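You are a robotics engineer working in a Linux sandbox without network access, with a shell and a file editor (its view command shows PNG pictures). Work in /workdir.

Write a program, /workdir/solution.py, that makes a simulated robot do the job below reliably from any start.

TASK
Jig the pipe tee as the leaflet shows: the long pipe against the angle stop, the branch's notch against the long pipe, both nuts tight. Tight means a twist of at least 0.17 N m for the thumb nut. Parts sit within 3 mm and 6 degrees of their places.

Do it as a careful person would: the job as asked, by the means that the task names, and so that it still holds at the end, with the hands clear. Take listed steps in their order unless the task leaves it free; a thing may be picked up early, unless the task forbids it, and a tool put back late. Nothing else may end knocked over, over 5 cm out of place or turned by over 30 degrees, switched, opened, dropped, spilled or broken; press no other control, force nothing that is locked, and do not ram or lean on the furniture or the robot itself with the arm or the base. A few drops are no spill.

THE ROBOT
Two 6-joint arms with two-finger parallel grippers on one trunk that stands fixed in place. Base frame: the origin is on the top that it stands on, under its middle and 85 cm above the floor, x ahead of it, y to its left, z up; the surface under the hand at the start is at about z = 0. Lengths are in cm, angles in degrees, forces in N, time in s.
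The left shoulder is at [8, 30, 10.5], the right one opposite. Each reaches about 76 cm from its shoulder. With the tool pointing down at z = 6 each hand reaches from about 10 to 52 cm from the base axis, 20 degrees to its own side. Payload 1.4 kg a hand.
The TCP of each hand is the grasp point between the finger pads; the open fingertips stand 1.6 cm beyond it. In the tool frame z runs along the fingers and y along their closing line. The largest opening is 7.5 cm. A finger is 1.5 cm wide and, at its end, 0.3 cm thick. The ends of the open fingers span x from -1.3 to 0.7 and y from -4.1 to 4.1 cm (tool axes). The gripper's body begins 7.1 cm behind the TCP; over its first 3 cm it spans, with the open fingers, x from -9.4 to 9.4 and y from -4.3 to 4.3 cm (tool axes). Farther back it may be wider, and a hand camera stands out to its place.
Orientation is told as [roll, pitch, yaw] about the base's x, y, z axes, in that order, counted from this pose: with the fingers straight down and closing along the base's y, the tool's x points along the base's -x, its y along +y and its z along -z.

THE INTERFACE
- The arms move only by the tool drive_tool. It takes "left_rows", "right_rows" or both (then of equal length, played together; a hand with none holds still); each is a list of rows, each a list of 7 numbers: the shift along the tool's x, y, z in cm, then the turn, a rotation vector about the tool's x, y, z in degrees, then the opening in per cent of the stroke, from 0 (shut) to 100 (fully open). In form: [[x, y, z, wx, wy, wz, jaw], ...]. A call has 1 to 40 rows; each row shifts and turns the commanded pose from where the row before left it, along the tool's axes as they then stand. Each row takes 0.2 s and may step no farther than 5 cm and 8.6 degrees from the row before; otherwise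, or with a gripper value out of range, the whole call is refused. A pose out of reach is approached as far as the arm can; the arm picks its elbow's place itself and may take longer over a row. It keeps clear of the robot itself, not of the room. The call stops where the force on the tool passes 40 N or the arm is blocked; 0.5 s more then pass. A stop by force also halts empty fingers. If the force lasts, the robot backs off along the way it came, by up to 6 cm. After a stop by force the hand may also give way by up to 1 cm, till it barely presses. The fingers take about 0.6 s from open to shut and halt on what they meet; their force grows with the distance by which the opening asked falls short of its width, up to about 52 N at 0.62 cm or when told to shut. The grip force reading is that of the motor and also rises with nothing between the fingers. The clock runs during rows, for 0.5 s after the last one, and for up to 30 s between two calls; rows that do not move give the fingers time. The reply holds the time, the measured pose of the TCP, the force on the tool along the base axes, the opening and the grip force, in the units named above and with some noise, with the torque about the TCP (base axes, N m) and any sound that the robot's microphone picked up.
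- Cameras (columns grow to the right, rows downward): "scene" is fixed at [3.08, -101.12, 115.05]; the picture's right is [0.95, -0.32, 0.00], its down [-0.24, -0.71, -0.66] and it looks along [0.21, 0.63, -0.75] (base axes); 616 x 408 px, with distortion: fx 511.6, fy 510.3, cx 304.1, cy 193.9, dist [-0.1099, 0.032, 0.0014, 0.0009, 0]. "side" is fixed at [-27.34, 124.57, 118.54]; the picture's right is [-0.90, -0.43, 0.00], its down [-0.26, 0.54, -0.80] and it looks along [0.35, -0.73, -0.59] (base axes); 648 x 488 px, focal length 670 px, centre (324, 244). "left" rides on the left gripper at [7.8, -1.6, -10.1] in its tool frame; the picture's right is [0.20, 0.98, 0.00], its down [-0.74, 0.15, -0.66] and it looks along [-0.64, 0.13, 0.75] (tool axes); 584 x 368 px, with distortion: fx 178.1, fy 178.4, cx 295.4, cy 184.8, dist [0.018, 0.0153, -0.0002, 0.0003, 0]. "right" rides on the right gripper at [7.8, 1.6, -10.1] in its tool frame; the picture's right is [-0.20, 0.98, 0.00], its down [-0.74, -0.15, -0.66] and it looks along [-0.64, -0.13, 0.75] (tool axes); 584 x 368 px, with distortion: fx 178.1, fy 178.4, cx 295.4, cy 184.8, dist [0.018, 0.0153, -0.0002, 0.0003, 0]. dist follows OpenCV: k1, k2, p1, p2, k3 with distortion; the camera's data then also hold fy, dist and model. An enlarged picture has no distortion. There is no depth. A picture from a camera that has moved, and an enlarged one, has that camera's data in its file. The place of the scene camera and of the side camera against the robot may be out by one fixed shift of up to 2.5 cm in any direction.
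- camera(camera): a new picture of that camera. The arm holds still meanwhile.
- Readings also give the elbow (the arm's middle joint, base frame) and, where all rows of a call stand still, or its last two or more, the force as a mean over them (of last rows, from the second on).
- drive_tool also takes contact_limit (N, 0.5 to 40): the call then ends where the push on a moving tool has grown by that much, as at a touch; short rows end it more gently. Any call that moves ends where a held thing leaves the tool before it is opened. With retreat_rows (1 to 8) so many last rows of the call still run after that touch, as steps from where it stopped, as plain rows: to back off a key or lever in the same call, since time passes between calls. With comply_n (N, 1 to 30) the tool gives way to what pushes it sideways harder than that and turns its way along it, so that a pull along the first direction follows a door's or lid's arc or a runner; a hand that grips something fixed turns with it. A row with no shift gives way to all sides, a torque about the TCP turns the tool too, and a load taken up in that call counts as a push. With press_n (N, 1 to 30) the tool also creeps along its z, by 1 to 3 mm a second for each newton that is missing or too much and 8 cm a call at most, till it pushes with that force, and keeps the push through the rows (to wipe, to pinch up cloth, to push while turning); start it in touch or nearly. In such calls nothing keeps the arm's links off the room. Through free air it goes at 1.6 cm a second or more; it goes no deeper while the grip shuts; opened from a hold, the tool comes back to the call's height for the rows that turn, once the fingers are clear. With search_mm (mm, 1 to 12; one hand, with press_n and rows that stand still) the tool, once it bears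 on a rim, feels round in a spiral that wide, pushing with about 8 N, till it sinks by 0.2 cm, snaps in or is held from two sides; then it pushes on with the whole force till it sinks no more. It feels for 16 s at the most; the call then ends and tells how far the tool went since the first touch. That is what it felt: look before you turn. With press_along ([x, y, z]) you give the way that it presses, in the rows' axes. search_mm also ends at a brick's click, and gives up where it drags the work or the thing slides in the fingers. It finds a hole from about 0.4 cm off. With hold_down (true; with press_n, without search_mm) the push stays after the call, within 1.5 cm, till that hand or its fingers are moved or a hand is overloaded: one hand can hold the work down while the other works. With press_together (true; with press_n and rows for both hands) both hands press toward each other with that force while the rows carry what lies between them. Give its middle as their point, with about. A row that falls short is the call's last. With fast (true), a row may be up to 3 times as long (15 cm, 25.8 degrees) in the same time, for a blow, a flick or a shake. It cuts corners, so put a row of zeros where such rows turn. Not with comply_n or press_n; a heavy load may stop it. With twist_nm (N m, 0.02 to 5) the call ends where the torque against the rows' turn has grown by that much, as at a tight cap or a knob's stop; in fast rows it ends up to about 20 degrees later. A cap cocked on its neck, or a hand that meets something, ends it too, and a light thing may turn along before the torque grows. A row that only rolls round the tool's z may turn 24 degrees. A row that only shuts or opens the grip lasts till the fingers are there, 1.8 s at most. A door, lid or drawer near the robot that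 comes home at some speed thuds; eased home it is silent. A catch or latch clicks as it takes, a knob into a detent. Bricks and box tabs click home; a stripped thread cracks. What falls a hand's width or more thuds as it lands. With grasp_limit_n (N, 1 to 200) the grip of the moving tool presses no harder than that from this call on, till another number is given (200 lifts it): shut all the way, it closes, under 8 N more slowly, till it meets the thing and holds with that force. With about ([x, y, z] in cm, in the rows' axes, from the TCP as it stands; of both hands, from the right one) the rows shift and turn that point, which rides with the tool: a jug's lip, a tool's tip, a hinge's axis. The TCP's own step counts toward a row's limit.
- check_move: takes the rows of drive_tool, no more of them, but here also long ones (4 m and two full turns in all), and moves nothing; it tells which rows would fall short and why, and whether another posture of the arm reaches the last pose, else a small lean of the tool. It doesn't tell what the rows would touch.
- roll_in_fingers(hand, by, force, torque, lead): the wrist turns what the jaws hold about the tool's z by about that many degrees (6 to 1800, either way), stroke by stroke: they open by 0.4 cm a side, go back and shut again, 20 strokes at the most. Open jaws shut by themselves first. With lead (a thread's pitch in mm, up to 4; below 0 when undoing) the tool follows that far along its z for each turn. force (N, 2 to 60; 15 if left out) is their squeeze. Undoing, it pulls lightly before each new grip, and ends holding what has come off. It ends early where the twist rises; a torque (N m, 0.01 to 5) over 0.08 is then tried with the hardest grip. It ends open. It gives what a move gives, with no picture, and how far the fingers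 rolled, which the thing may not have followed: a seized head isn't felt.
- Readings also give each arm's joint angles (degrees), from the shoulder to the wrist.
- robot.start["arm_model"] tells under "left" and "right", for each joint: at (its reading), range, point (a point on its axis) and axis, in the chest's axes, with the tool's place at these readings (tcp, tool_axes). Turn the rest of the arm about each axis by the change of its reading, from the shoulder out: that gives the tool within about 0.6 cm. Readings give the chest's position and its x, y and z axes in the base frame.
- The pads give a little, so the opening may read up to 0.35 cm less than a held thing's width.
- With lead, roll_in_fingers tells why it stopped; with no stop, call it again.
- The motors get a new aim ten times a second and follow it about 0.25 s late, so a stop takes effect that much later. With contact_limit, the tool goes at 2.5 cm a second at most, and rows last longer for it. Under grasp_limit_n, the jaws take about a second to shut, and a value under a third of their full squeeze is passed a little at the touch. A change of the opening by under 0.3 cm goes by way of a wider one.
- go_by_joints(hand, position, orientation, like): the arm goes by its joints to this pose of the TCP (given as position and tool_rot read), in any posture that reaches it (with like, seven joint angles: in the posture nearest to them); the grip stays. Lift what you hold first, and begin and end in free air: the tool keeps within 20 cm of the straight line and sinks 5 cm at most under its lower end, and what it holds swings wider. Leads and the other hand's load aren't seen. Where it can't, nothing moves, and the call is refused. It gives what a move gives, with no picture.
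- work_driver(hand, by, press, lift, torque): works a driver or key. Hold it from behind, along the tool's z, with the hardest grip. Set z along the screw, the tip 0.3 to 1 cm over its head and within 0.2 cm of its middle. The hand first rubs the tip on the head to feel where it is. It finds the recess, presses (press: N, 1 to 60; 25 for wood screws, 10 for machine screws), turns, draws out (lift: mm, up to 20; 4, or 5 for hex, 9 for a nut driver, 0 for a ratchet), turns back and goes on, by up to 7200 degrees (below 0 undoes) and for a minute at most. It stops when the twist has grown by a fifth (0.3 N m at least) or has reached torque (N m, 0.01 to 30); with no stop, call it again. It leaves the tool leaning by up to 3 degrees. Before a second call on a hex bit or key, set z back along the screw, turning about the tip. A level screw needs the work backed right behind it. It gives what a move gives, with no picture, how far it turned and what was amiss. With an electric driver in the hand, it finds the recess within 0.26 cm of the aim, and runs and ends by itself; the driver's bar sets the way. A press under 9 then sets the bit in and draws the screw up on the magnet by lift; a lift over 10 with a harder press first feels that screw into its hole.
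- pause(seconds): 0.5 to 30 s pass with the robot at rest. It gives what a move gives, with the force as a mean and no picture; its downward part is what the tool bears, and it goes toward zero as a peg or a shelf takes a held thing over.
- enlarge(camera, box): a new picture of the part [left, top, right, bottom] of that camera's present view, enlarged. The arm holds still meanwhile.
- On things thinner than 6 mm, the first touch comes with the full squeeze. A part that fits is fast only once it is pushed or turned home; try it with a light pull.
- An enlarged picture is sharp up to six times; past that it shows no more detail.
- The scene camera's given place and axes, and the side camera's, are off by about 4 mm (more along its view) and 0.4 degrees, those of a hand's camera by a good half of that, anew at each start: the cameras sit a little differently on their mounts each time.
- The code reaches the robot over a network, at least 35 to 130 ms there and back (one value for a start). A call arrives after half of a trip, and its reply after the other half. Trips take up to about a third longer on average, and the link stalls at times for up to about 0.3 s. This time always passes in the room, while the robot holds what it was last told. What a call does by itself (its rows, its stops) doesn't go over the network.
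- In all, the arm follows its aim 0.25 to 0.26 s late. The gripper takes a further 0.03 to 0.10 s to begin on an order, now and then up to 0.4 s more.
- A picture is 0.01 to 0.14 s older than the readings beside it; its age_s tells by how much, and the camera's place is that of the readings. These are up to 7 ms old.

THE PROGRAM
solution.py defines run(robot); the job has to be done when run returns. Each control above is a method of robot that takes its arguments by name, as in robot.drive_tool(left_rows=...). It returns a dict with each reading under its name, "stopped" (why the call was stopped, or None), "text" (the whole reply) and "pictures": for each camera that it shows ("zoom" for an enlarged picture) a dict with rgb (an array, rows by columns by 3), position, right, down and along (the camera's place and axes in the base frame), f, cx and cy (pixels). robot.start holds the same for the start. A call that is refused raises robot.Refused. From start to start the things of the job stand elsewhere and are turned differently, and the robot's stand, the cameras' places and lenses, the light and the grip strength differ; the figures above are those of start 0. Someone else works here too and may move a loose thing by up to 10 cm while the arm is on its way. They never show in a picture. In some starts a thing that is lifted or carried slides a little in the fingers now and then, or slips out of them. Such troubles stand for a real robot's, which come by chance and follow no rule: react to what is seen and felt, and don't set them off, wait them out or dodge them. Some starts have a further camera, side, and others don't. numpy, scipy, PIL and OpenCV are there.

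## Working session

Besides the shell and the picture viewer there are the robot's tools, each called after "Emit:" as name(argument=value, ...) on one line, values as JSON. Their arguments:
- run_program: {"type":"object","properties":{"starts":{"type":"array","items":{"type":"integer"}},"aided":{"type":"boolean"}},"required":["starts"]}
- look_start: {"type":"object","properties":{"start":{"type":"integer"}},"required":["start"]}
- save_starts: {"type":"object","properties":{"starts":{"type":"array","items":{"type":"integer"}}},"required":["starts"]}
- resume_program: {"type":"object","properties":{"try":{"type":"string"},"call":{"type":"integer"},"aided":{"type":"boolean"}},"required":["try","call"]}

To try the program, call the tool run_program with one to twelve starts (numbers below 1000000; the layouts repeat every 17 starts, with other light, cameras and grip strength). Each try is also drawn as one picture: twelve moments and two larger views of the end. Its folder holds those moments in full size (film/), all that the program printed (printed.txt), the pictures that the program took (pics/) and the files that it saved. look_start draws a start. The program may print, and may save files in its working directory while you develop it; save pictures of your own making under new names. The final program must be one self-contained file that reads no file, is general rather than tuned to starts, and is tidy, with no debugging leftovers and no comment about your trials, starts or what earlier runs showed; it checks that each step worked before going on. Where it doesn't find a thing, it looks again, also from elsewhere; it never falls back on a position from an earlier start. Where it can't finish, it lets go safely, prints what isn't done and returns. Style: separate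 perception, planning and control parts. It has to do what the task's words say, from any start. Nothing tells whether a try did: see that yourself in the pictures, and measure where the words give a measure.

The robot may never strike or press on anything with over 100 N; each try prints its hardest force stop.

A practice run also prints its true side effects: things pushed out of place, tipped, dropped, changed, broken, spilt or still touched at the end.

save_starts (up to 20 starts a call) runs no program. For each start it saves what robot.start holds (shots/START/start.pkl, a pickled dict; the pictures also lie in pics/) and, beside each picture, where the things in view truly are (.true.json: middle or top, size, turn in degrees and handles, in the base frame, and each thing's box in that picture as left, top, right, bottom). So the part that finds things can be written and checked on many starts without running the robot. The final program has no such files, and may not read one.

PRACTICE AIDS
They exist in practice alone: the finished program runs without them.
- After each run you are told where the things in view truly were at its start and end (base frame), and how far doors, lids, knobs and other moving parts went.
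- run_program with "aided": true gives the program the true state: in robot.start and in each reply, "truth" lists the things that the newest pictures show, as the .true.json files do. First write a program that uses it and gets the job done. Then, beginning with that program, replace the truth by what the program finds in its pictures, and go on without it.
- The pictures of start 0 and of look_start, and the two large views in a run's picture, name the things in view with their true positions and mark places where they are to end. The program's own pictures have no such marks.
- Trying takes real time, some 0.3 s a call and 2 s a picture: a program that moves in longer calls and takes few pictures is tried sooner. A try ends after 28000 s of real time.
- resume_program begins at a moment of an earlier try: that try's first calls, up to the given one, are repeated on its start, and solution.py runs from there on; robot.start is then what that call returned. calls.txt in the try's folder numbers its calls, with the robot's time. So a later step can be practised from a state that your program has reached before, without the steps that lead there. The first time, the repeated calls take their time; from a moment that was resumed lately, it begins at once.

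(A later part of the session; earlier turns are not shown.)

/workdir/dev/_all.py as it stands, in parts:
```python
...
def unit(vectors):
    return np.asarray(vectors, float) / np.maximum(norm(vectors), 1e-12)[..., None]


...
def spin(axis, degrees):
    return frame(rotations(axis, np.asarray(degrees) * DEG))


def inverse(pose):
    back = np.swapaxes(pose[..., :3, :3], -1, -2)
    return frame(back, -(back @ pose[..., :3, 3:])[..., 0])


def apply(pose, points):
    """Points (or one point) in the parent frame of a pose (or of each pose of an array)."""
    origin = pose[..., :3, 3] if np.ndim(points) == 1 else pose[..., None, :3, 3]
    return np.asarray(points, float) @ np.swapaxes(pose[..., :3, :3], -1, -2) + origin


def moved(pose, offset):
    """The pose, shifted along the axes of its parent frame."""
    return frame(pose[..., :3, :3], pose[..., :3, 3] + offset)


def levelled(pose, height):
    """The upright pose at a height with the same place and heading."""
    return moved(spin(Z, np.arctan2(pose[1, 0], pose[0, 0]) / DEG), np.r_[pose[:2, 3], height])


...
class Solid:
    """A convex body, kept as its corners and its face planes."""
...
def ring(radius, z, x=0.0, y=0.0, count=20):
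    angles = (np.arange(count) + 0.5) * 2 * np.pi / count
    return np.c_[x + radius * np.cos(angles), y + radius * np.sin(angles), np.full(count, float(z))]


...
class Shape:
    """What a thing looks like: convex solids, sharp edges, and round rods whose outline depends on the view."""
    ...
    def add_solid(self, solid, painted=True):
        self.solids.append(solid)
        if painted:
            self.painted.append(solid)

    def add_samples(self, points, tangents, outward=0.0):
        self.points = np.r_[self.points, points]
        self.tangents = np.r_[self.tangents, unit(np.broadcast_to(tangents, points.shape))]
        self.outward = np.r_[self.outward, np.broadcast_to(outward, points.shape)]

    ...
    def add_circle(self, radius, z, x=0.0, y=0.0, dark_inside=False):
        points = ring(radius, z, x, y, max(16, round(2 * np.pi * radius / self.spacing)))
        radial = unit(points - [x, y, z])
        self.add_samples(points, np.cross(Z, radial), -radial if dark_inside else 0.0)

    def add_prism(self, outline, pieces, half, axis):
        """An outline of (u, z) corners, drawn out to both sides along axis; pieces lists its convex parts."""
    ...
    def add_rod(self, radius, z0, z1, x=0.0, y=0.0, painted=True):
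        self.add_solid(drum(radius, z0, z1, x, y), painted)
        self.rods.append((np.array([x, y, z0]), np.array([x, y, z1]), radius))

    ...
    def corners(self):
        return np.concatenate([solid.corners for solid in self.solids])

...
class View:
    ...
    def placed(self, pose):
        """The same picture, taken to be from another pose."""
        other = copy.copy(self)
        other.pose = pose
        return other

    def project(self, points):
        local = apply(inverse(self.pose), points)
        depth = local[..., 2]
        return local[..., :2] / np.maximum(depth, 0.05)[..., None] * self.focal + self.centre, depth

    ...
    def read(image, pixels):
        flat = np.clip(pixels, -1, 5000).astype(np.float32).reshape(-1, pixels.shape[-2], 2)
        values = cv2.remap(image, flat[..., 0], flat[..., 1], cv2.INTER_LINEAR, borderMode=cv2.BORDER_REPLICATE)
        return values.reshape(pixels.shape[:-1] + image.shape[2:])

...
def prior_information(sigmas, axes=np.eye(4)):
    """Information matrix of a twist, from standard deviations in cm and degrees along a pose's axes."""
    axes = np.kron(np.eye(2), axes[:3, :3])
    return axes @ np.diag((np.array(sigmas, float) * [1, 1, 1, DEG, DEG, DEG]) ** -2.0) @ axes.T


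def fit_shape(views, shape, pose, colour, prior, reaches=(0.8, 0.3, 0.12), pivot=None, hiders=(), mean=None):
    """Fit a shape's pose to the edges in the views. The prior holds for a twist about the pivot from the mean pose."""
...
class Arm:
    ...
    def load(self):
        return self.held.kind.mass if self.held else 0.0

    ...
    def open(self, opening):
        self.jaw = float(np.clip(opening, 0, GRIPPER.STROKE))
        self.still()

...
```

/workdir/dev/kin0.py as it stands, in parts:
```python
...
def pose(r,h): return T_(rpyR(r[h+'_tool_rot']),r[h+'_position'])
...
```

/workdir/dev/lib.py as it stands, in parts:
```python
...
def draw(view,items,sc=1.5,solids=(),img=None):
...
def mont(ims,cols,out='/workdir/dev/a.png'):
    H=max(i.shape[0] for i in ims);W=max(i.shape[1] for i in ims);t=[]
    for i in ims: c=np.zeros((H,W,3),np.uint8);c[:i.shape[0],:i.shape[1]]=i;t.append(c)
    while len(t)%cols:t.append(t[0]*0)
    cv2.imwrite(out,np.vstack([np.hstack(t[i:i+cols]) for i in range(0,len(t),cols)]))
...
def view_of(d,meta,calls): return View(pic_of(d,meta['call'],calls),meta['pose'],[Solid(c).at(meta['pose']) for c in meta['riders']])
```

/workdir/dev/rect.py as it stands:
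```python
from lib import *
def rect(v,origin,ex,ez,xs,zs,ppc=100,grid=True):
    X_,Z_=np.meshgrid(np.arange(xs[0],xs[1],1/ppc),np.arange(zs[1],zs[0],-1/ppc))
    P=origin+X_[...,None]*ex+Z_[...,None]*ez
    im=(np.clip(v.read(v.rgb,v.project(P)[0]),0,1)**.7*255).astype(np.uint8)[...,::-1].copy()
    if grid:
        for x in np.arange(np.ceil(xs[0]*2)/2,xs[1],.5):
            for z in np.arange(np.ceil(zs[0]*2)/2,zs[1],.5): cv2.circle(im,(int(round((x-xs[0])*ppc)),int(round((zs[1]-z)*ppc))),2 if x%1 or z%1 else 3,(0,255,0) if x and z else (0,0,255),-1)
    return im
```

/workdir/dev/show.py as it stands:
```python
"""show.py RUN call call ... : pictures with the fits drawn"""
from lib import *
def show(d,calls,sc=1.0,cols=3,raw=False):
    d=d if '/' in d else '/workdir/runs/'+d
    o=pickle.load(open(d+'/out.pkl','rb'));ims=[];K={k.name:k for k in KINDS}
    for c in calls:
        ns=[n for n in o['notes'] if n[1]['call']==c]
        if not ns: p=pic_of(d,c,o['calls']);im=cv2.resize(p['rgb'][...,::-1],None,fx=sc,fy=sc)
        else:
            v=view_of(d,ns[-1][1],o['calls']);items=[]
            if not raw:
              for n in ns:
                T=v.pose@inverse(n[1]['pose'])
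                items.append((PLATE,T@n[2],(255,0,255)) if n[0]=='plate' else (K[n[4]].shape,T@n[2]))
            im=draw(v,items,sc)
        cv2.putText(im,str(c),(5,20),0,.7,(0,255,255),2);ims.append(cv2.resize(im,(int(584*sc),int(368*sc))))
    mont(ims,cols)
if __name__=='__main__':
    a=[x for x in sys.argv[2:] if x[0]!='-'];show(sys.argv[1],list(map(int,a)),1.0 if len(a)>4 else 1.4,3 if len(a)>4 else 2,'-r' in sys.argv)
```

View /workdir/dev/a.png

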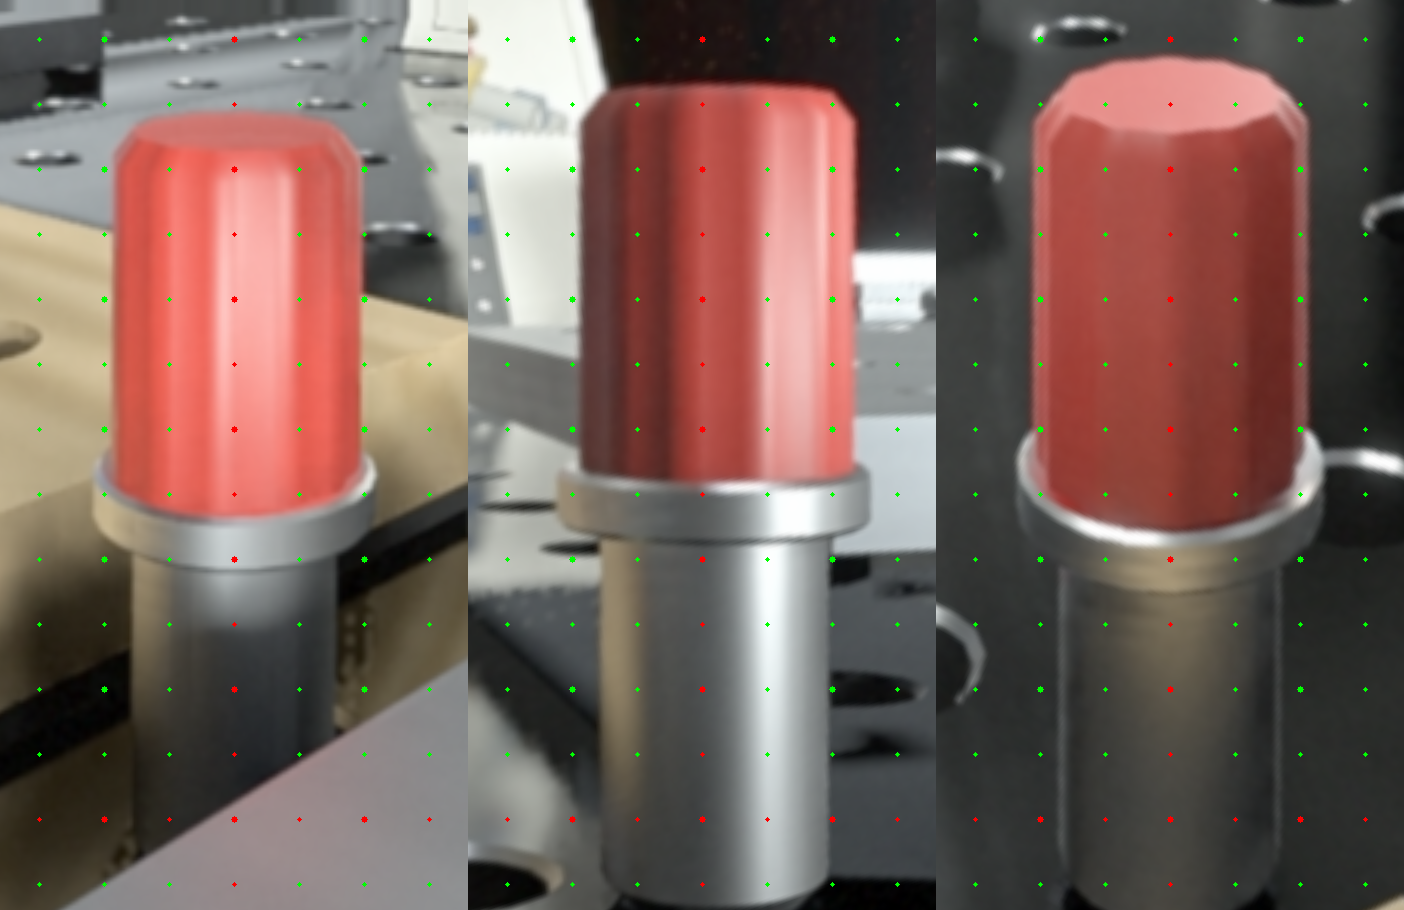

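```bash
cd /workdir && cat > dev/dims4.py <<'E'
from rect import *
d='/workdir/runs/011_start0';o=pickle.load(open(d+'/out.pkl','rb'));C={m['call']:(n,p,m) for n,p,m in pickle.load(open(d+'/close.pkl','rb'))}
d2='/workdir/runs/010_start0';o2=pickle.load(open(d2+'/out.pkl','rb'))
def close(k): return view_of(d,C[k][2],o['calls']),C[k][1]
def noted(k,d2=d2,o2=o2):
    n=[n for n in o2['notes'] if n[1]['call']==k and n[0]=='part'][0];return view_of(d2,n[1],o2['calls']),n[2]
def tune(make,th,items,colour,steps=(.06,.03,.015,.008)):
    """items: [view,pose,prior]"""
    def score(th,keep=False):
        sh=make(**th);s=0
        for it in items:
            f=fit_shape([it[0]],sh,it[1],colour,it[2],(.25,.12,.08) if keep else (.08,),apply(it[1],sh.corners.mean(0)));s+=f.support
            if keep: it[1]=f.pose
        return s/len(items)
    for st in steps:
        score(th,True);best=score(th)
        for rep in range(2):
          for k in th:
            for sg in (1,-1):
                while True:
                    t=dict(th);t[k]+=sg*st;s=score(t)
                    if s>best+1e-4: best,th=s,t
                    else: break
        print(round(best,3),{k:round(v,3) for k,v in th.items()},flush=True)
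    return th
if __name__=='__main__':
    def make(rh=.95,rt=.8,zc=5.4,z1=3.0,z0=2.6,rs=.79,zs=.1,rb=1.08):
        s=Shape(.12);s.add_rod(rh,z1,zc);s.add_solid(Solid(np.r_[ring(rh,zc),ring(rt,5.6)]));s.add_circle(rt,5.6);s.add_circle(rh,z1)
        s.add_rod(1.1,z0,z1,painted=False);s.add_circle(rb,z1);s.add_circle(1.1,z0);s.add_rod(rs,zs,z0,painted=False);s.add_circle(rs,zs);return s
    items=[]
    for k in (2,4,6,8):
        v,p=close(k);p=moved(np.eye(4),np.r_[apply(p,PIN.middle)[:2],0]);p=fit_shape([v],make(),p,'red',prior_information((.5,.5,.5,.3,.3,.01)),(.8,.6,.3,.15,.1)).pose
        items.append([v,p,prior_information((.5,.5,.5,.2,.2,.01))])
    for k in (103,105,111,113,116):
        v,p=noted(k)
        if k<110: p=moved(np.eye(4),np.r_[apply(p,[0,0,4.3])[:2],0.1])
        pr=prior_information((.5,.5,.5,.2,.2,.01)) if k<110 else prior_information((.5,.5,.5,3,3,.01),p)
        items.append([v,fit_shape([v],make(),p,'red',pr,(.6,.3,.15,.1)).pose,pr])
    th=tune(make,dict(rh=.95,rt=.8,zc=5.4,z1=3.0,z0=2.6,rs=.79,zs=.1,rb=1.08),items,'red')
    for it in items: print(it[1][:3,3],it[1][:2,2]/DEG)
    mont([draw(it[0],[(make(**th),it[1])],1.0) for it in items],3)
E
time python dev/dims4.py
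```

```text
0.714 {'rh': 0.95, 'rt': 0.8, 'zc': 5.46, 'z1': 2.94, 'z0': 2.66, 'rs': 0.79, 'zs': 0.16, 'rb': 1.08}
0.738 {'rh': 0.98, 'rt': 0.8, 'zc': 5.52, 'z1': 2.97, 'z0': 2.63, 'rs': 0.79, 'zs': 0.13, 'rb': 1.11}
0.741 {'rh': 0.98, 'rt': 0.8, 'zc': 5.52, 'z1': 2.955, 'z0': 2.615, 'rs': 0.805, 'zs': 0.115, 'rb': 1.11}
0.743 {'rh': 0.972, 'rt': 0.8, 'zc': 5.536, 'z1': 2.955, 'z0': 2.615, 'rs': 0.805, 'zs': 0.115, 'rb': 1.118}
[39.26  9.33 -0.11] [ 0.25 -0.26]
[39.19  8.96 -0.15] [0.02 0.16]
[19.76  7.95 -0.11] [-0.26 -0.17]
[19.53  7.74 -0.1 ] [0.33 0.46]
[19.62  8.13  0.11] [0.19 0.25]
[19.63  8.05  0.11] [0.08 0.52]
[19.69  7.79  2.9 ] [-1.19  0.68]
[40.6   3.5   7.08] [-2.36 -0.57]
[40.47  3.38  5.1 ] [-0.12 -1.69]
real	0m6.774s
user	0m6.839s
sys	0m0.104s
```

View /workdir/dev/a.png

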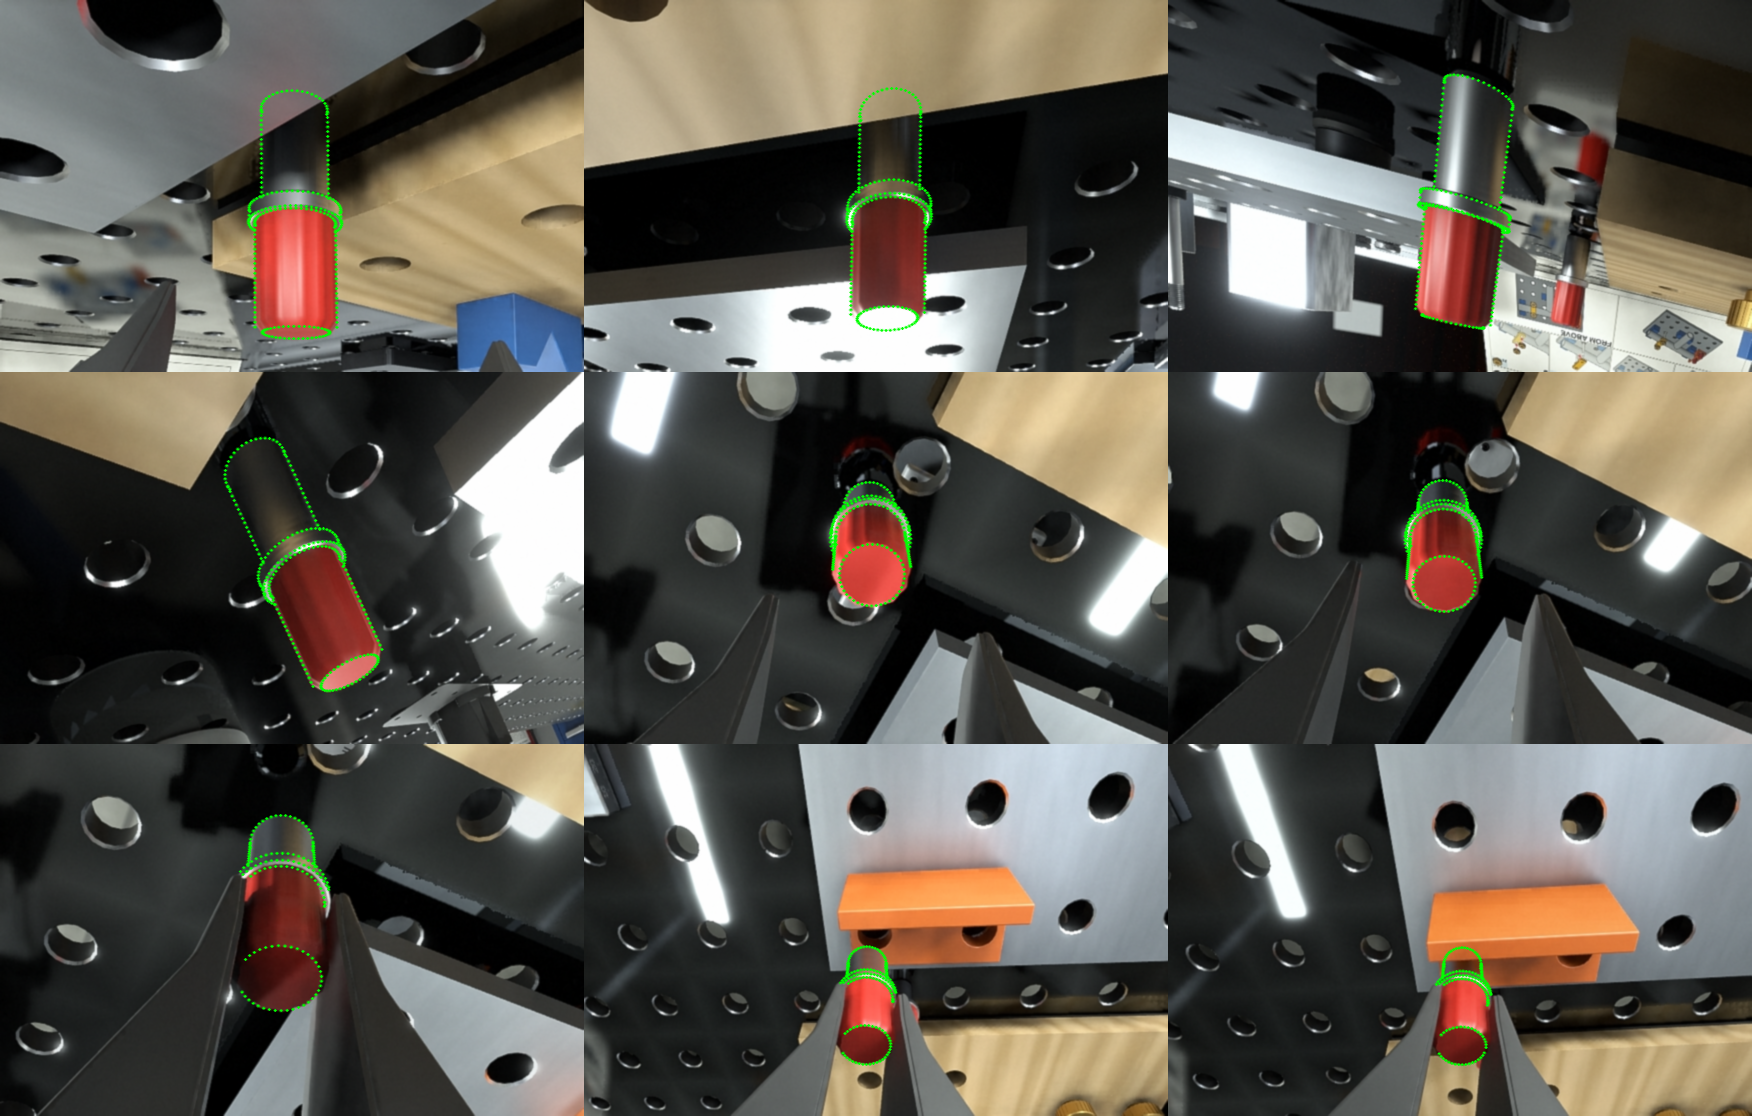

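```bash
cd /workdir && cat > /tmp/t.py <<'E'
import sys;sys.path[:0]=['/workdir/dev']
from dims4 import *
def make(r=1.23,z0=.5,zc=1.55,rt=1.19,rh=.46,rc=.75):
    s=Shape(.12);s.add_rod(r,z0,zc);s.add_solid(Solid(np.r_[ring(r,zc),ring(rt,1.6)]));s.add_rod(rc,0,z0)
    for a,b in ((rt,1.6),(rh,1.6),(r,z0),(rc,0)): s.add_circle(a,b)
    return s
items=[]
for k in (10,12,14):
    v,p=close(k);p=moved(np.eye(4),np.r_[apply(p,NUT.middle)[:2],2.0]);pr=prior_information((.5,.5,.3,.2,.2,.01))
    items.append([v,fit_shape([v],make(),p,'brass',pr,(.8,.6,.3,.15,.1)).pose,pr])
th=tune(make,dict(z0=.5,zc=1.55,rt=1.19,rh=.46,rc=.75),items,'brass')
for it in items: print(it[1][:3,3],it[1][:2,2]/DEG)
ims=[draw(it[0],[(make(**th),it[1])],1.0) for it in items]
def mk(a=.73,b=1.92,c=1.97,h=2.12,w=1.1,rh=.47,t=1.0):
    shape = Shape();bar = [(-3.7, 0), (3.7, 0), (3.7, -t), (-3.7, -t)];shape.add_prism(bar, [bar], 1.1, Y)
    for side in (-1, 1):
        tooth = [(side * a, -t), (side * b, -h), (side * c, -t)]
        shape.add_prism(tooth, [tooth], w, Y);shape.add_circle(rh, 0, side * 2.5)
    return shape
items=[]
for k in (23,25,27):
    v,p=close(k);pr=prior_information((.5,.5,.3,1,1,3))
    items.append([v,fit_shape([v],mk(),p,'yellow',pr,(.8,.6,.3,.15,.1)).pose,pr])
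th=tune(mk,dict(a=.73,b=1.92,c=1.97,h=2.12,w=1.1,rh=.47,t=1.0),items,'yellow')
for it in items: print(it[1][:3,3],it[1][:2,2]/DEG)
ims+=[draw(it[0],[(mk(**th),it[1])],1.0) for it in items]
for k in (31,33,35):
    v,p=close(k);p=levelled(np.eye(4),0)@moved(spin(Z,-8)@spin(Y,90),apply(p,BRANCH.middle));f=fit_shape([v],BRANCH.shape,p,'steel',prior_information((.8,.4,.2,1,1,2)),(1,.6,.3,.15));print(f.support,f.pose[:3,3])
    ims.append(draw(v,[(BRANCH.shape,f.pose)],1.0))
mont(ims,3)
E
python /tmp/t.py
```

```text
0.611 {'z0': 0.56, 'zc': 1.67, 'rt': 1.13, 'rh': 0.46, 'rc': 0.69}
0.65 {'z0': 0.5, 'zc': 1.64, 'rt': 1.13, 'rh': 0.46, 'rc': 0.75}
0.659 {'z0': 0.47, 'zc': 1.64, 'rt': 1.13, 'rh': 0.46, 'rc': 0.765}
0.661 {'z0': 0.47, 'zc': 1.632, 'rt': 1.13, 'rh': 0.46, 'rc': 0.773}
[25.96 18.12  2.31] [-0.06  0.09]
[26.55 18.71  2.47] [-0.07 -0.02]
[26.52 17.84  2.6 ] [ 0.09 -0.06]
0.684 {'a': 0.67, 'b': 1.92, 'c': 1.97, 'h': 2.12, 'w': 1.1, 'rh': 0.47, 't': 1.0}
0.683 {'a': 0.7, 'b': 1.92, 'c': 1.97, 'h': 2.12, 'w': 1.1, 'rh': 0.47, 't': 1.0}
0.685 {'a': 0.7, 'b': 1.92, 'c': 1.97, 'h': 2.135, 'w': 1.1, 'rh': 0.47, 't': 1.0}
0.684 {'a': 0.708, 'b': 1.92, 'c': 1.97, 'h': 2.135, 'w': 1.1, 'rh': 0.47, 't': 1.0}
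[ 21.27 -47.88   3.53] [-0.16  0.16]
[ 21.3  -47.8    3.51] [-0.68  0.02]
[ 21.47 -47.89   3.44] [-0.68 -0.08]
0.6333605159998257 [ 39.32 -47.89   3.16]
0.6246818644605199 [ 39.47 -47.67   3.16]
0.5560153276064336 [ 39.33 -48.11   3.12]
```

View /workdir/dev/a.png

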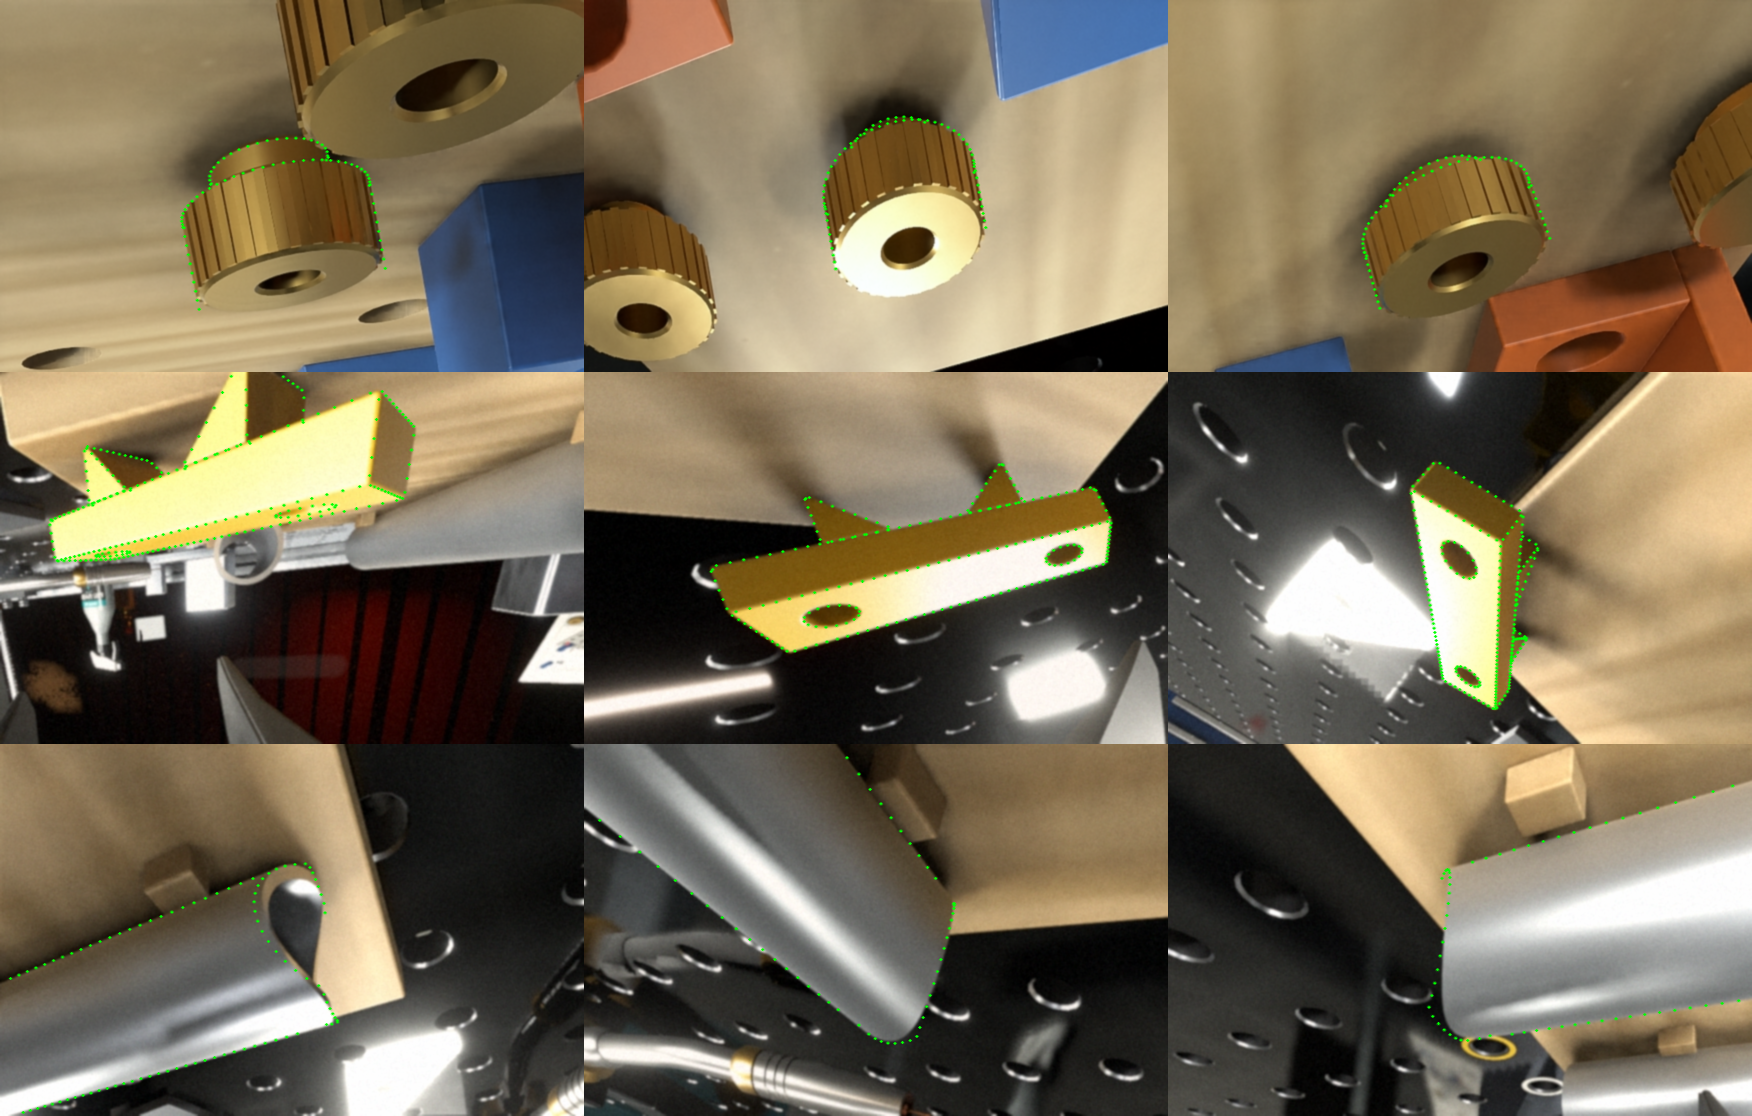

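```bash
cd /workdir && cat > /tmp/t.py <<'E'
import sys;sys.path[:0]=['/workdir/dev']
from dims4 import *
def make(r=1.24,z0=.5,rt=1.13,rh=.46,rc=.77,zt=1.6,dz=.08):
    s=Shape(.12);s.add_rod(r,z0,zt-max(dz,.02));s.add_solid(Solid(np.r_[ring(r,zt-max(dz,.02)),ring(rt,zt)]));s.add_rod(rc,0,z0)
    for a,b in ((rt,zt),(rh,zt),(r,z0),(rc,0)): s.add_circle(a,b)
    return s
items=[]
for k in (10,12,14):
    v,p=close(k);p=moved(np.eye(4),np.r_[apply(p,NUT.middle)[:2],2.0]);pr=prior_information((.5,.5,.3,.2,.2,.01))
    items.append([v,fit_shape([v],make(),p,'brass',pr,(.8,.6,.3,.15,.1)).pose,pr])
th=tune(make,dict(z0=.5,rt=1.13,rh=.46,rc=.77,r=1.24),items,'brass',(.03,.015,.008))
for it in items: print(it[1][:3,3],it[1][:2,2]/DEG)
ims=[rect(it[0],it[1][:3,3],unit(np.cross(Z,it[0].eye-it[1][:3,3])),Z,(-1.9,1.9),(-.7,2.6),150) for it in items]
R=PIPE_RADIUS
def mk(k=1.4,clip=0.,R=R):
    shape=Shape(.15);end=5.9
    rim=ring(R,end,count=72);g=np.sqrt(R**2-np.minimum(k,R)**2*(rim[:,0]/R)**2);g0=g.min()+max(clip,0)
    rim[:,2]-=np.maximum(g-g0,0)
    shape.add_rod(R,-end,rim[:,2].min());shape.add_samples(rim,np.roll(rim,-1,0)-np.roll(rim,1,0))
    shape.add_solid(Solid(np.r_[rim[::2],ring(R,end-R,count=24)]));return shape
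items=[]
for k in (31,33,35):
    v,p=close(k);p=moved(spin(Z,-8)@spin(Y,90),apply(p,BRANCH.middle));pr=prior_information((.8,.4,.2,1,.5,1))
    items.append([v,fit_shape([v],mk(),p,'steel',pr,(1,.6,.3,.15)).pose,pr])
th=tune(mk,dict(k=1.4,clip=0.),items,'steel')
for it in items: print(it[1][:3,3],it[1][:3,0]/DEG)
ims+=[draw(it[0],[(mk(**th),it[1])],1.0) for it in items]
mont(ims,3)
E
python /tmp/t.py
```

```text
0.614 {'z0': 0.59, 'rt': 1.13, 'rh': 0.46, 'rc': 0.68, 'r': 1.24}
0.629 {'z0': 0.59, 'rt': 1.145, 'rh': 0.475, 'rc': 0.695, 'r': 1.255}
0.631 {'z0': 0.59, 'rt': 1.153, 'rh': 0.475, 'rc': 0.695, 'r': 1.255}
[26.17 18.19  2.12] [-0.27 -0.09]
[26.54 18.59  2.29] [0.   0.58]
[26.46 18.02  2.38] [ 0.09 -0.52]
0.749 {'k': 1.4, 'clip': 0.0}
0.751 {'k': 1.43, 'clip': 0.0}
0.752 {'k': 1.4, 'clip': 0.0}
0.751 {'k': 1.4, 'clip': 0.024}
[ 39.34 -47.9    3.16] [ -0.89  -2.68 -57.23]
[ 39.27 -47.72   3.13] [ -0.63  -2.69 -57.23]
[ 39.15 -48.05   3.08] [  0.44  -0.72 -57.29]
```

View /workdir/dev/a.png

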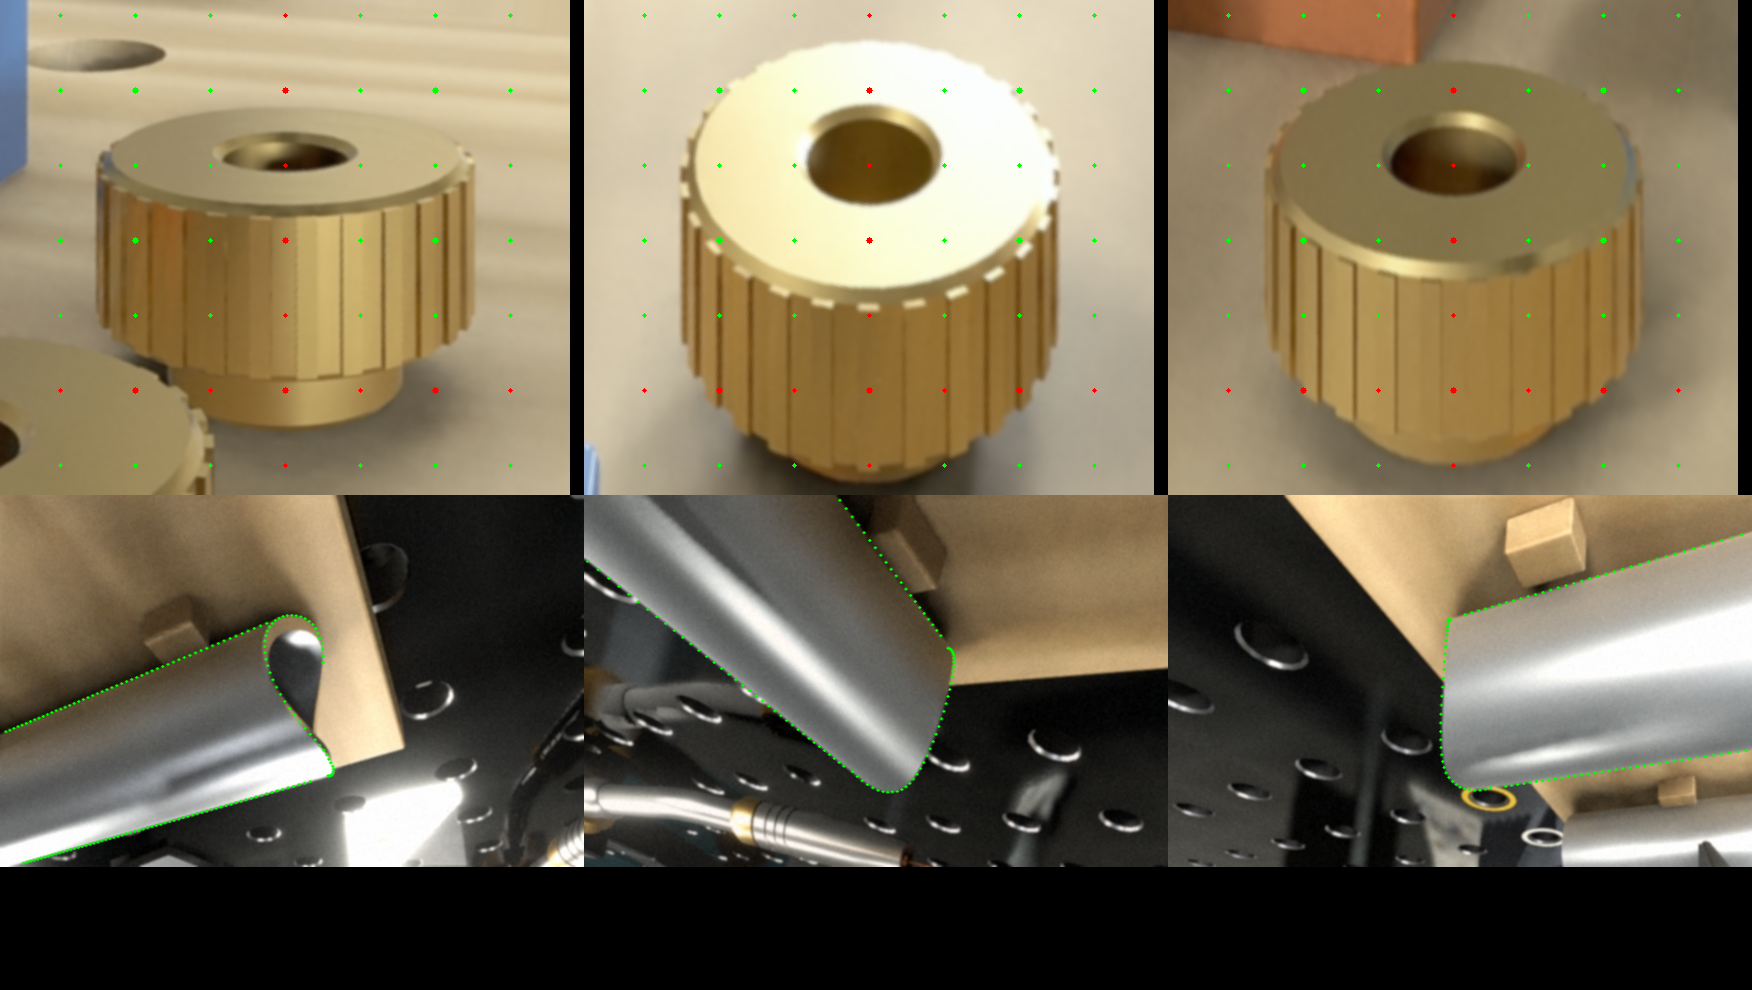

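```bash
cd /workdir && grep -A400 "STATE stock" runs/010_start13/log.txt | grep -v "alight\|stopped\|feel\|plate left\|guess" | sed -n 18,50p | cut -c1-150; python dev/show.py 010_start13 71 79 94 103
```

```text
[103 192s 284r] 0.51 angle stop sup 0.60 n 262 [35.98 14.12  2.72] d [ 0.06  0.03 -0.18] [-0.03  0.66 -0.24]
[103 192s 284r] put [-0.1  -0.04  0.28  0.07 -0.54  0.17]
[103 192s 284r] trouble the angle stop does not sit right
[104 194s 286r] step the angle stop
[104 194s 286r] route angle stop 0.04230797525441786 [('left', np.float64(0.0)), ('left', np.float64(0.0))]
[107 196s 290r] 0.44 angle stop sup 0.55 n 269 [36.01 14.16  2.72] d [ 0.03  0.04 -0.  ] [-0.01  0.05  0.12]
[109 198s 294r] 0.48 angle stop sup 0.58 n 259 [36.02 14.08  2.76] d [ 0.01 -0.08  0.04] [-0.08 -0.13 -0.22]
[110 201s 297r] at grasp [-0.05 -0.03 -0.02 -0.11  0.02 -0.17]
[112 203s 300r] width 0.78 0.8
[114 205s 304r] 0.44 angle stop sup 0.54 n 208 [36.02 13.99  5.59] d [-0.09  0.03  0.16] [-0.08  0.3   0.17]
[116 207s 308r] 0.43 angle stop sup 0.54 n 208 [35.82 14.19  5.38] d [ 0.01  0.01 -0.03] [ 0.01  0.03 -0.05]
[116 207s 308r] hover [ 0.06 -0.11 -1.88 -0.14 -0.57  0.14]
[120 212s 318r] 0.51 angle stop sup 0.62 n 208 [35.9  14.09  3.62] d [ 0.02  0.01 -0.04] [-0.03  0.    0.01]
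[120 212s 318r] hover [-0.02 -0.01 -0.12 -0.1   0.14 -0.05]
[122 215s 322r] lowered -0.18399763340170328
[126 219s 328r] 0.50 angle stop sup 0.62 n 260 [35.94 14.06  2.75] d [-0.01 -0.02 -0.07] [-0.25  0.59 -0.52]
[126 219s 328r] put [-0.06  0.02  0.25  0.15 -0.36  0.46]
[126 219s 328r] trouble the angle stop does not sit right
[127 222s 329r] step the angle stop
[127 222s 329r] route angle stop 0.04230933895472275 [('left', np.float64(0.0)), ('left', np.float64(0.0))]
[130 224s 333r] 0.44 angle stop sup 0.54 n 269 [35.97 14.13  2.65] d [ 0.03  0.07 -0.1 ] [0.09 0.21 0.31]
[132 226s 337r] 0.51 angle stop sup 0.60 n 258 [35.98 14.11  2.72] d [ 0.01 -0.02  0.07] [-0.06 -0.13 -0.01]
[133 228s 339r] at grasp [-0.08 -0.1  -0.1  -0.01 -0.1   0.27]
[135 230s 342r] width 0.78 0.8
[137 232s 346r] 0.39 angle stop sup 0.50 n 216 [35.98 13.99  5.27] d [-0.09  0.03  0.06] [-0.06  0.29  0.26]
[139 234s 350r] 0.41 angle stop sup 0.51 n 216 [35.72 14.19  5.41] d [ 0.01  0.01 -0.02] [-0.04 -0.   -0.05]
[139 234s 350r] hover [ 0.16 -0.11 -1.91  0.12 -0.3  -0.08]
[142 238s 357r] 0.51 angle stop sup 0.62 n 216 [35.91 14.04  3.62] d [ 0.02  0.01 -0.02] [ 0.08 -0.04 -0.08]
[142 238s 357r] hover [-0.03  0.04 -0.12  0.1   0.1   0.21]
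[144 240s 360r] lowered -0.16403924244117052
[148 244s 363r] 0.57 angle stop sup 0.62 n 175 [37.03 14.33  2.  ] d [ 1.03  0.32 -0.84] [ 2.83 -1.45 -0.55]
[148 244s 363r] put [-1.15 -0.25  1.   -2.52  1.93  0.7 ]
[148 244s 363r] trouble the angle stop does not sit right
```

View /workdir/dev/a.png

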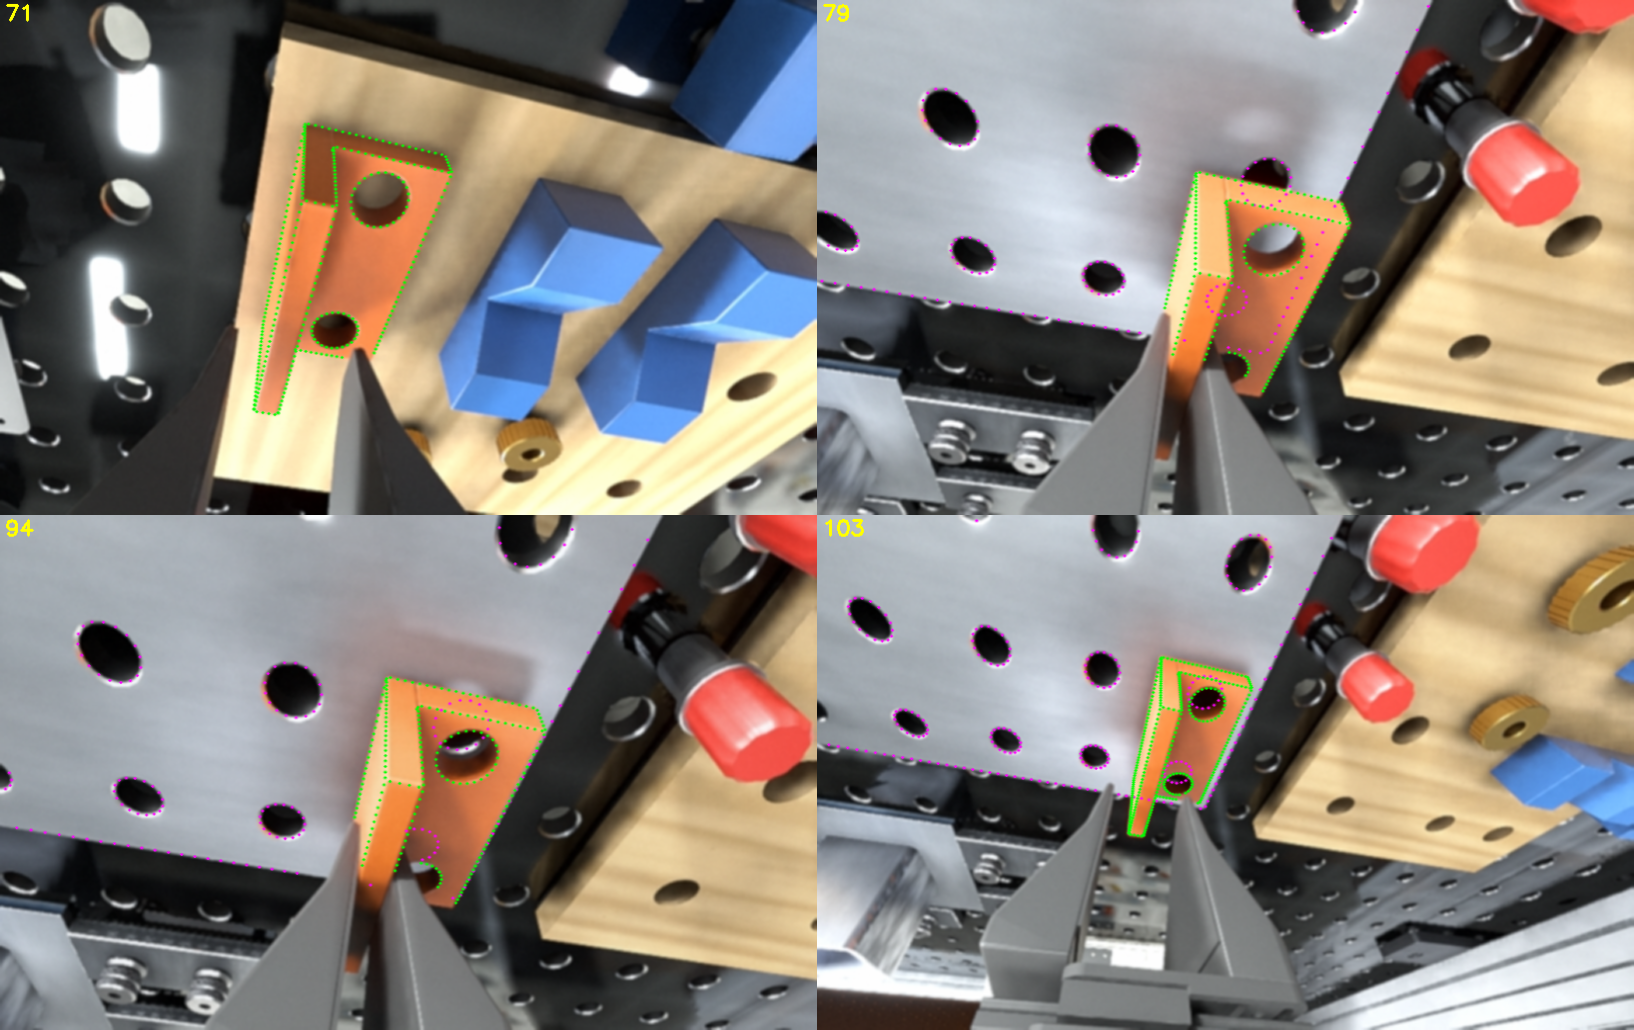

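```bash
cd /workdir && cat >> dev/dims4.py <<'E'
def on_plate(run,name,calls=None):
    """views (in the plate's frame) and poses of a part for pictures with a plate fit"""
    d='/workdir/runs/'+run;o=pickle.load(open(d+'/out.pkl','rb'));out=[]
    for a,b in zip(o['notes'],o['notes'][1:]):
        if a[0]=='plate' and b[0]=='part' and b[4]==name and a[1]['call']==b[1]['call'] and (calls is None or a[1]['call'] in calls):
            v=view_of(d,a[1],o['calls']);v=v.placed(inverse(a[2])@v.pose);out.append((v,v.pose@inverse(b[1]['pose'])@b[2],a[1]['call']))
    return out
E
sed -i 's/^if __name__==.__main__.:/if 0:/' dev/dims4.py
cat > /tmp/t.py <<'E'
import sys;sys.path[:0]=['/workdir/dev']
from dims4 import *
def mk(a=1.7,b=1.2,c=1.7,h=4.6,e=2.5,w=3.7,rh=.83,f=0.):
    s=Shape();s.add_prism([(a,f),(a,b),(-c,b),(-c,h),(-e,h),(-e,f)],[[(a,f),(a,b),(-e,b),(-e,f)],[(-c,f),(-c,h),(-e,h),(-e,f)]],w,X)
    for x in(-2.5,2.5): s.add_circle(rh,b,x)
    return s
its=[i for r in('010_start13','010_start0') for i in on_plate(r,'angle stop') if abs(i[1][2,3]+.1)<.3];print([i[2] for i in its])
its=its[:4]+its[-1:]
items=[[v,levelled(p,0),prior_information((.5,.5,.001,.01,.01,1))] for v,p,_ in its]
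th=tune(mk,dict(a=1.7,b=1.2,c=1.7,h=4.6,e=2.5,w=3.7,rh=.83,f=0.),items,'orange',(.03,.015,.008))
for it in items: print(it[1][:3,3],[fit_shape([it[0]],s,it[1],'orange',prior_information((.5,.5,.5,2,2,2)),(.2,.1,.1)).pose[:3,3] for s in (mk(**th),mk())])
for k in (71,79,94):
    v,p=noted(k,'/workdir/runs/010_start13',pickle.load(open('/workdir/runs/010_start13/out.pkl','rb')))
    h=cv2.cvtColor(v.rgb,cv2.COLOR_RGB2HSV);s=v.read(h,v.project(apply(p,STOP.shape.core))[0]);s=s[np.argsort(s[:,1])];print(s[::18].T)
    if k==71: print('wood',v.read(h,np.array([[200,60.],[330,100],[200,330],[420,340],[350,200]])).T)
E
python /tmp/t.py
```

```text
[103, 126, 192, 216, 251, 301, 100]
0.595 {'a': 1.7, 'b': 1.17, 'c': 1.67, 'h': 4.63, 'e': 2.41, 'w': 3.64, 'rh': 0.8, 'f': -0.06}
0.613 {'a': 1.67, 'b': 1.185, 'c': 1.685, 'h': 4.63, 'e': 2.425, 'w': 3.625, 'rh': 0.785, 'f': -0.06}
0.614 {'a': 1.662, 'b': 1.169, 'c': 1.701, 'h': 4.638, 'e': 2.441, 'w': 3.625, 'rh': 0.785, 'f': -0.06}
[ 4.92 12.47 -0.  ] [array([ 4.92, 12.47, -0.02]), array([ 5.04, 12.51, -0.24])]
[ 4.88 12.42 -0.  ] [array([ 4.86, 12.41,  0.02]), array([ 4.99, 12.45, -0.21])]
[ 4.85 12.43 -0.  ] [array([ 4.83, 12.42,  0.02]), array([ 4.96, 12.46, -0.21])]
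[ 4.83 12.42 -0.  ] [array([ 4.81, 12.4 ,  0.02]), array([ 4.94, 12.44, -0.22])]
[ 4.91 12.44 -0.  ] [array([ 4.88, 12.42,  0.07]), array([ 5.02, 12.47, -0.19])]
[[32.29 19.47 19.65 18.53 19.03 20.98 18.49 21.48 21.28]
 [ 0.32  0.55  0.61  0.63  0.65  0.66  0.67  0.7   0.78]
 [ 0.44  0.9   0.9   0.83  0.88  1.    0.69  0.98  0.58]]
wood [[ 36.34  34.27  50.8   55.8  220.4 ]
 [  0.33   0.39   0.22   0.25   0.51]
 [  0.95   0.61   1.     1.     0.49]]
[[32.84 18.58 33.31 27.86 17.94 18.82 24.52 23.43 24.15]
 [ 0.01  0.28  0.47  0.55  0.61  0.63  0.66  0.74  0.78]
 [ 0.44  0.2   0.99  0.97  0.76  0.81  1.    0.92  1.  ]]
[[98.35 22.2  30.59 17.2  23.85 21.03 25.34 23.16 15.78]
 [ 0.    0.33  0.5   0.6   0.62  0.64  0.7   0.76  0.79]
 [ 0.45  0.15  0.96  0.6   0.97  0.9   0.96  0.83  0.26]]
```

```bash
cd /workdir && python - <<'E'
import pickle
o=pickle.load(open('/workdir/runs/010_start13/out.pkl','rb'))
for i in (103,126,192,216):
    print([ (t['centre'],t['yaw']) for t in o['calls'][i-1][2]['truth'] if t['name']=='angle stop'])
E
cat > /tmp/t.py <<'E'
import sys;sys.path[:0]=['/workdir/dev']
from dims4 import *
its=on_plate('010_start13','angle stop',[94,103])
ims=[]
for v,p,c in its:
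    ims.append(rect(v,np.array([5,12.5,0]),Y,-X,(-9,5),(-6,9),50))
v,p,c=its[0]
ims.append(rect(v,np.array([2.5,7.5,0]),Y,-X,(-1.3,1.3),(-1.3,1.3),280))
mont(ims,3)
E
python /tmp/t.py
```

```text
[([37.4, 13.1, 5.3], 0.0)]
[([37.4, 13.1, 5.3], 0.0)]
[([37.4, 13.1, 5.3], 0.0)]
[([37.3, 13.1, 5.3], -1.0)]
```

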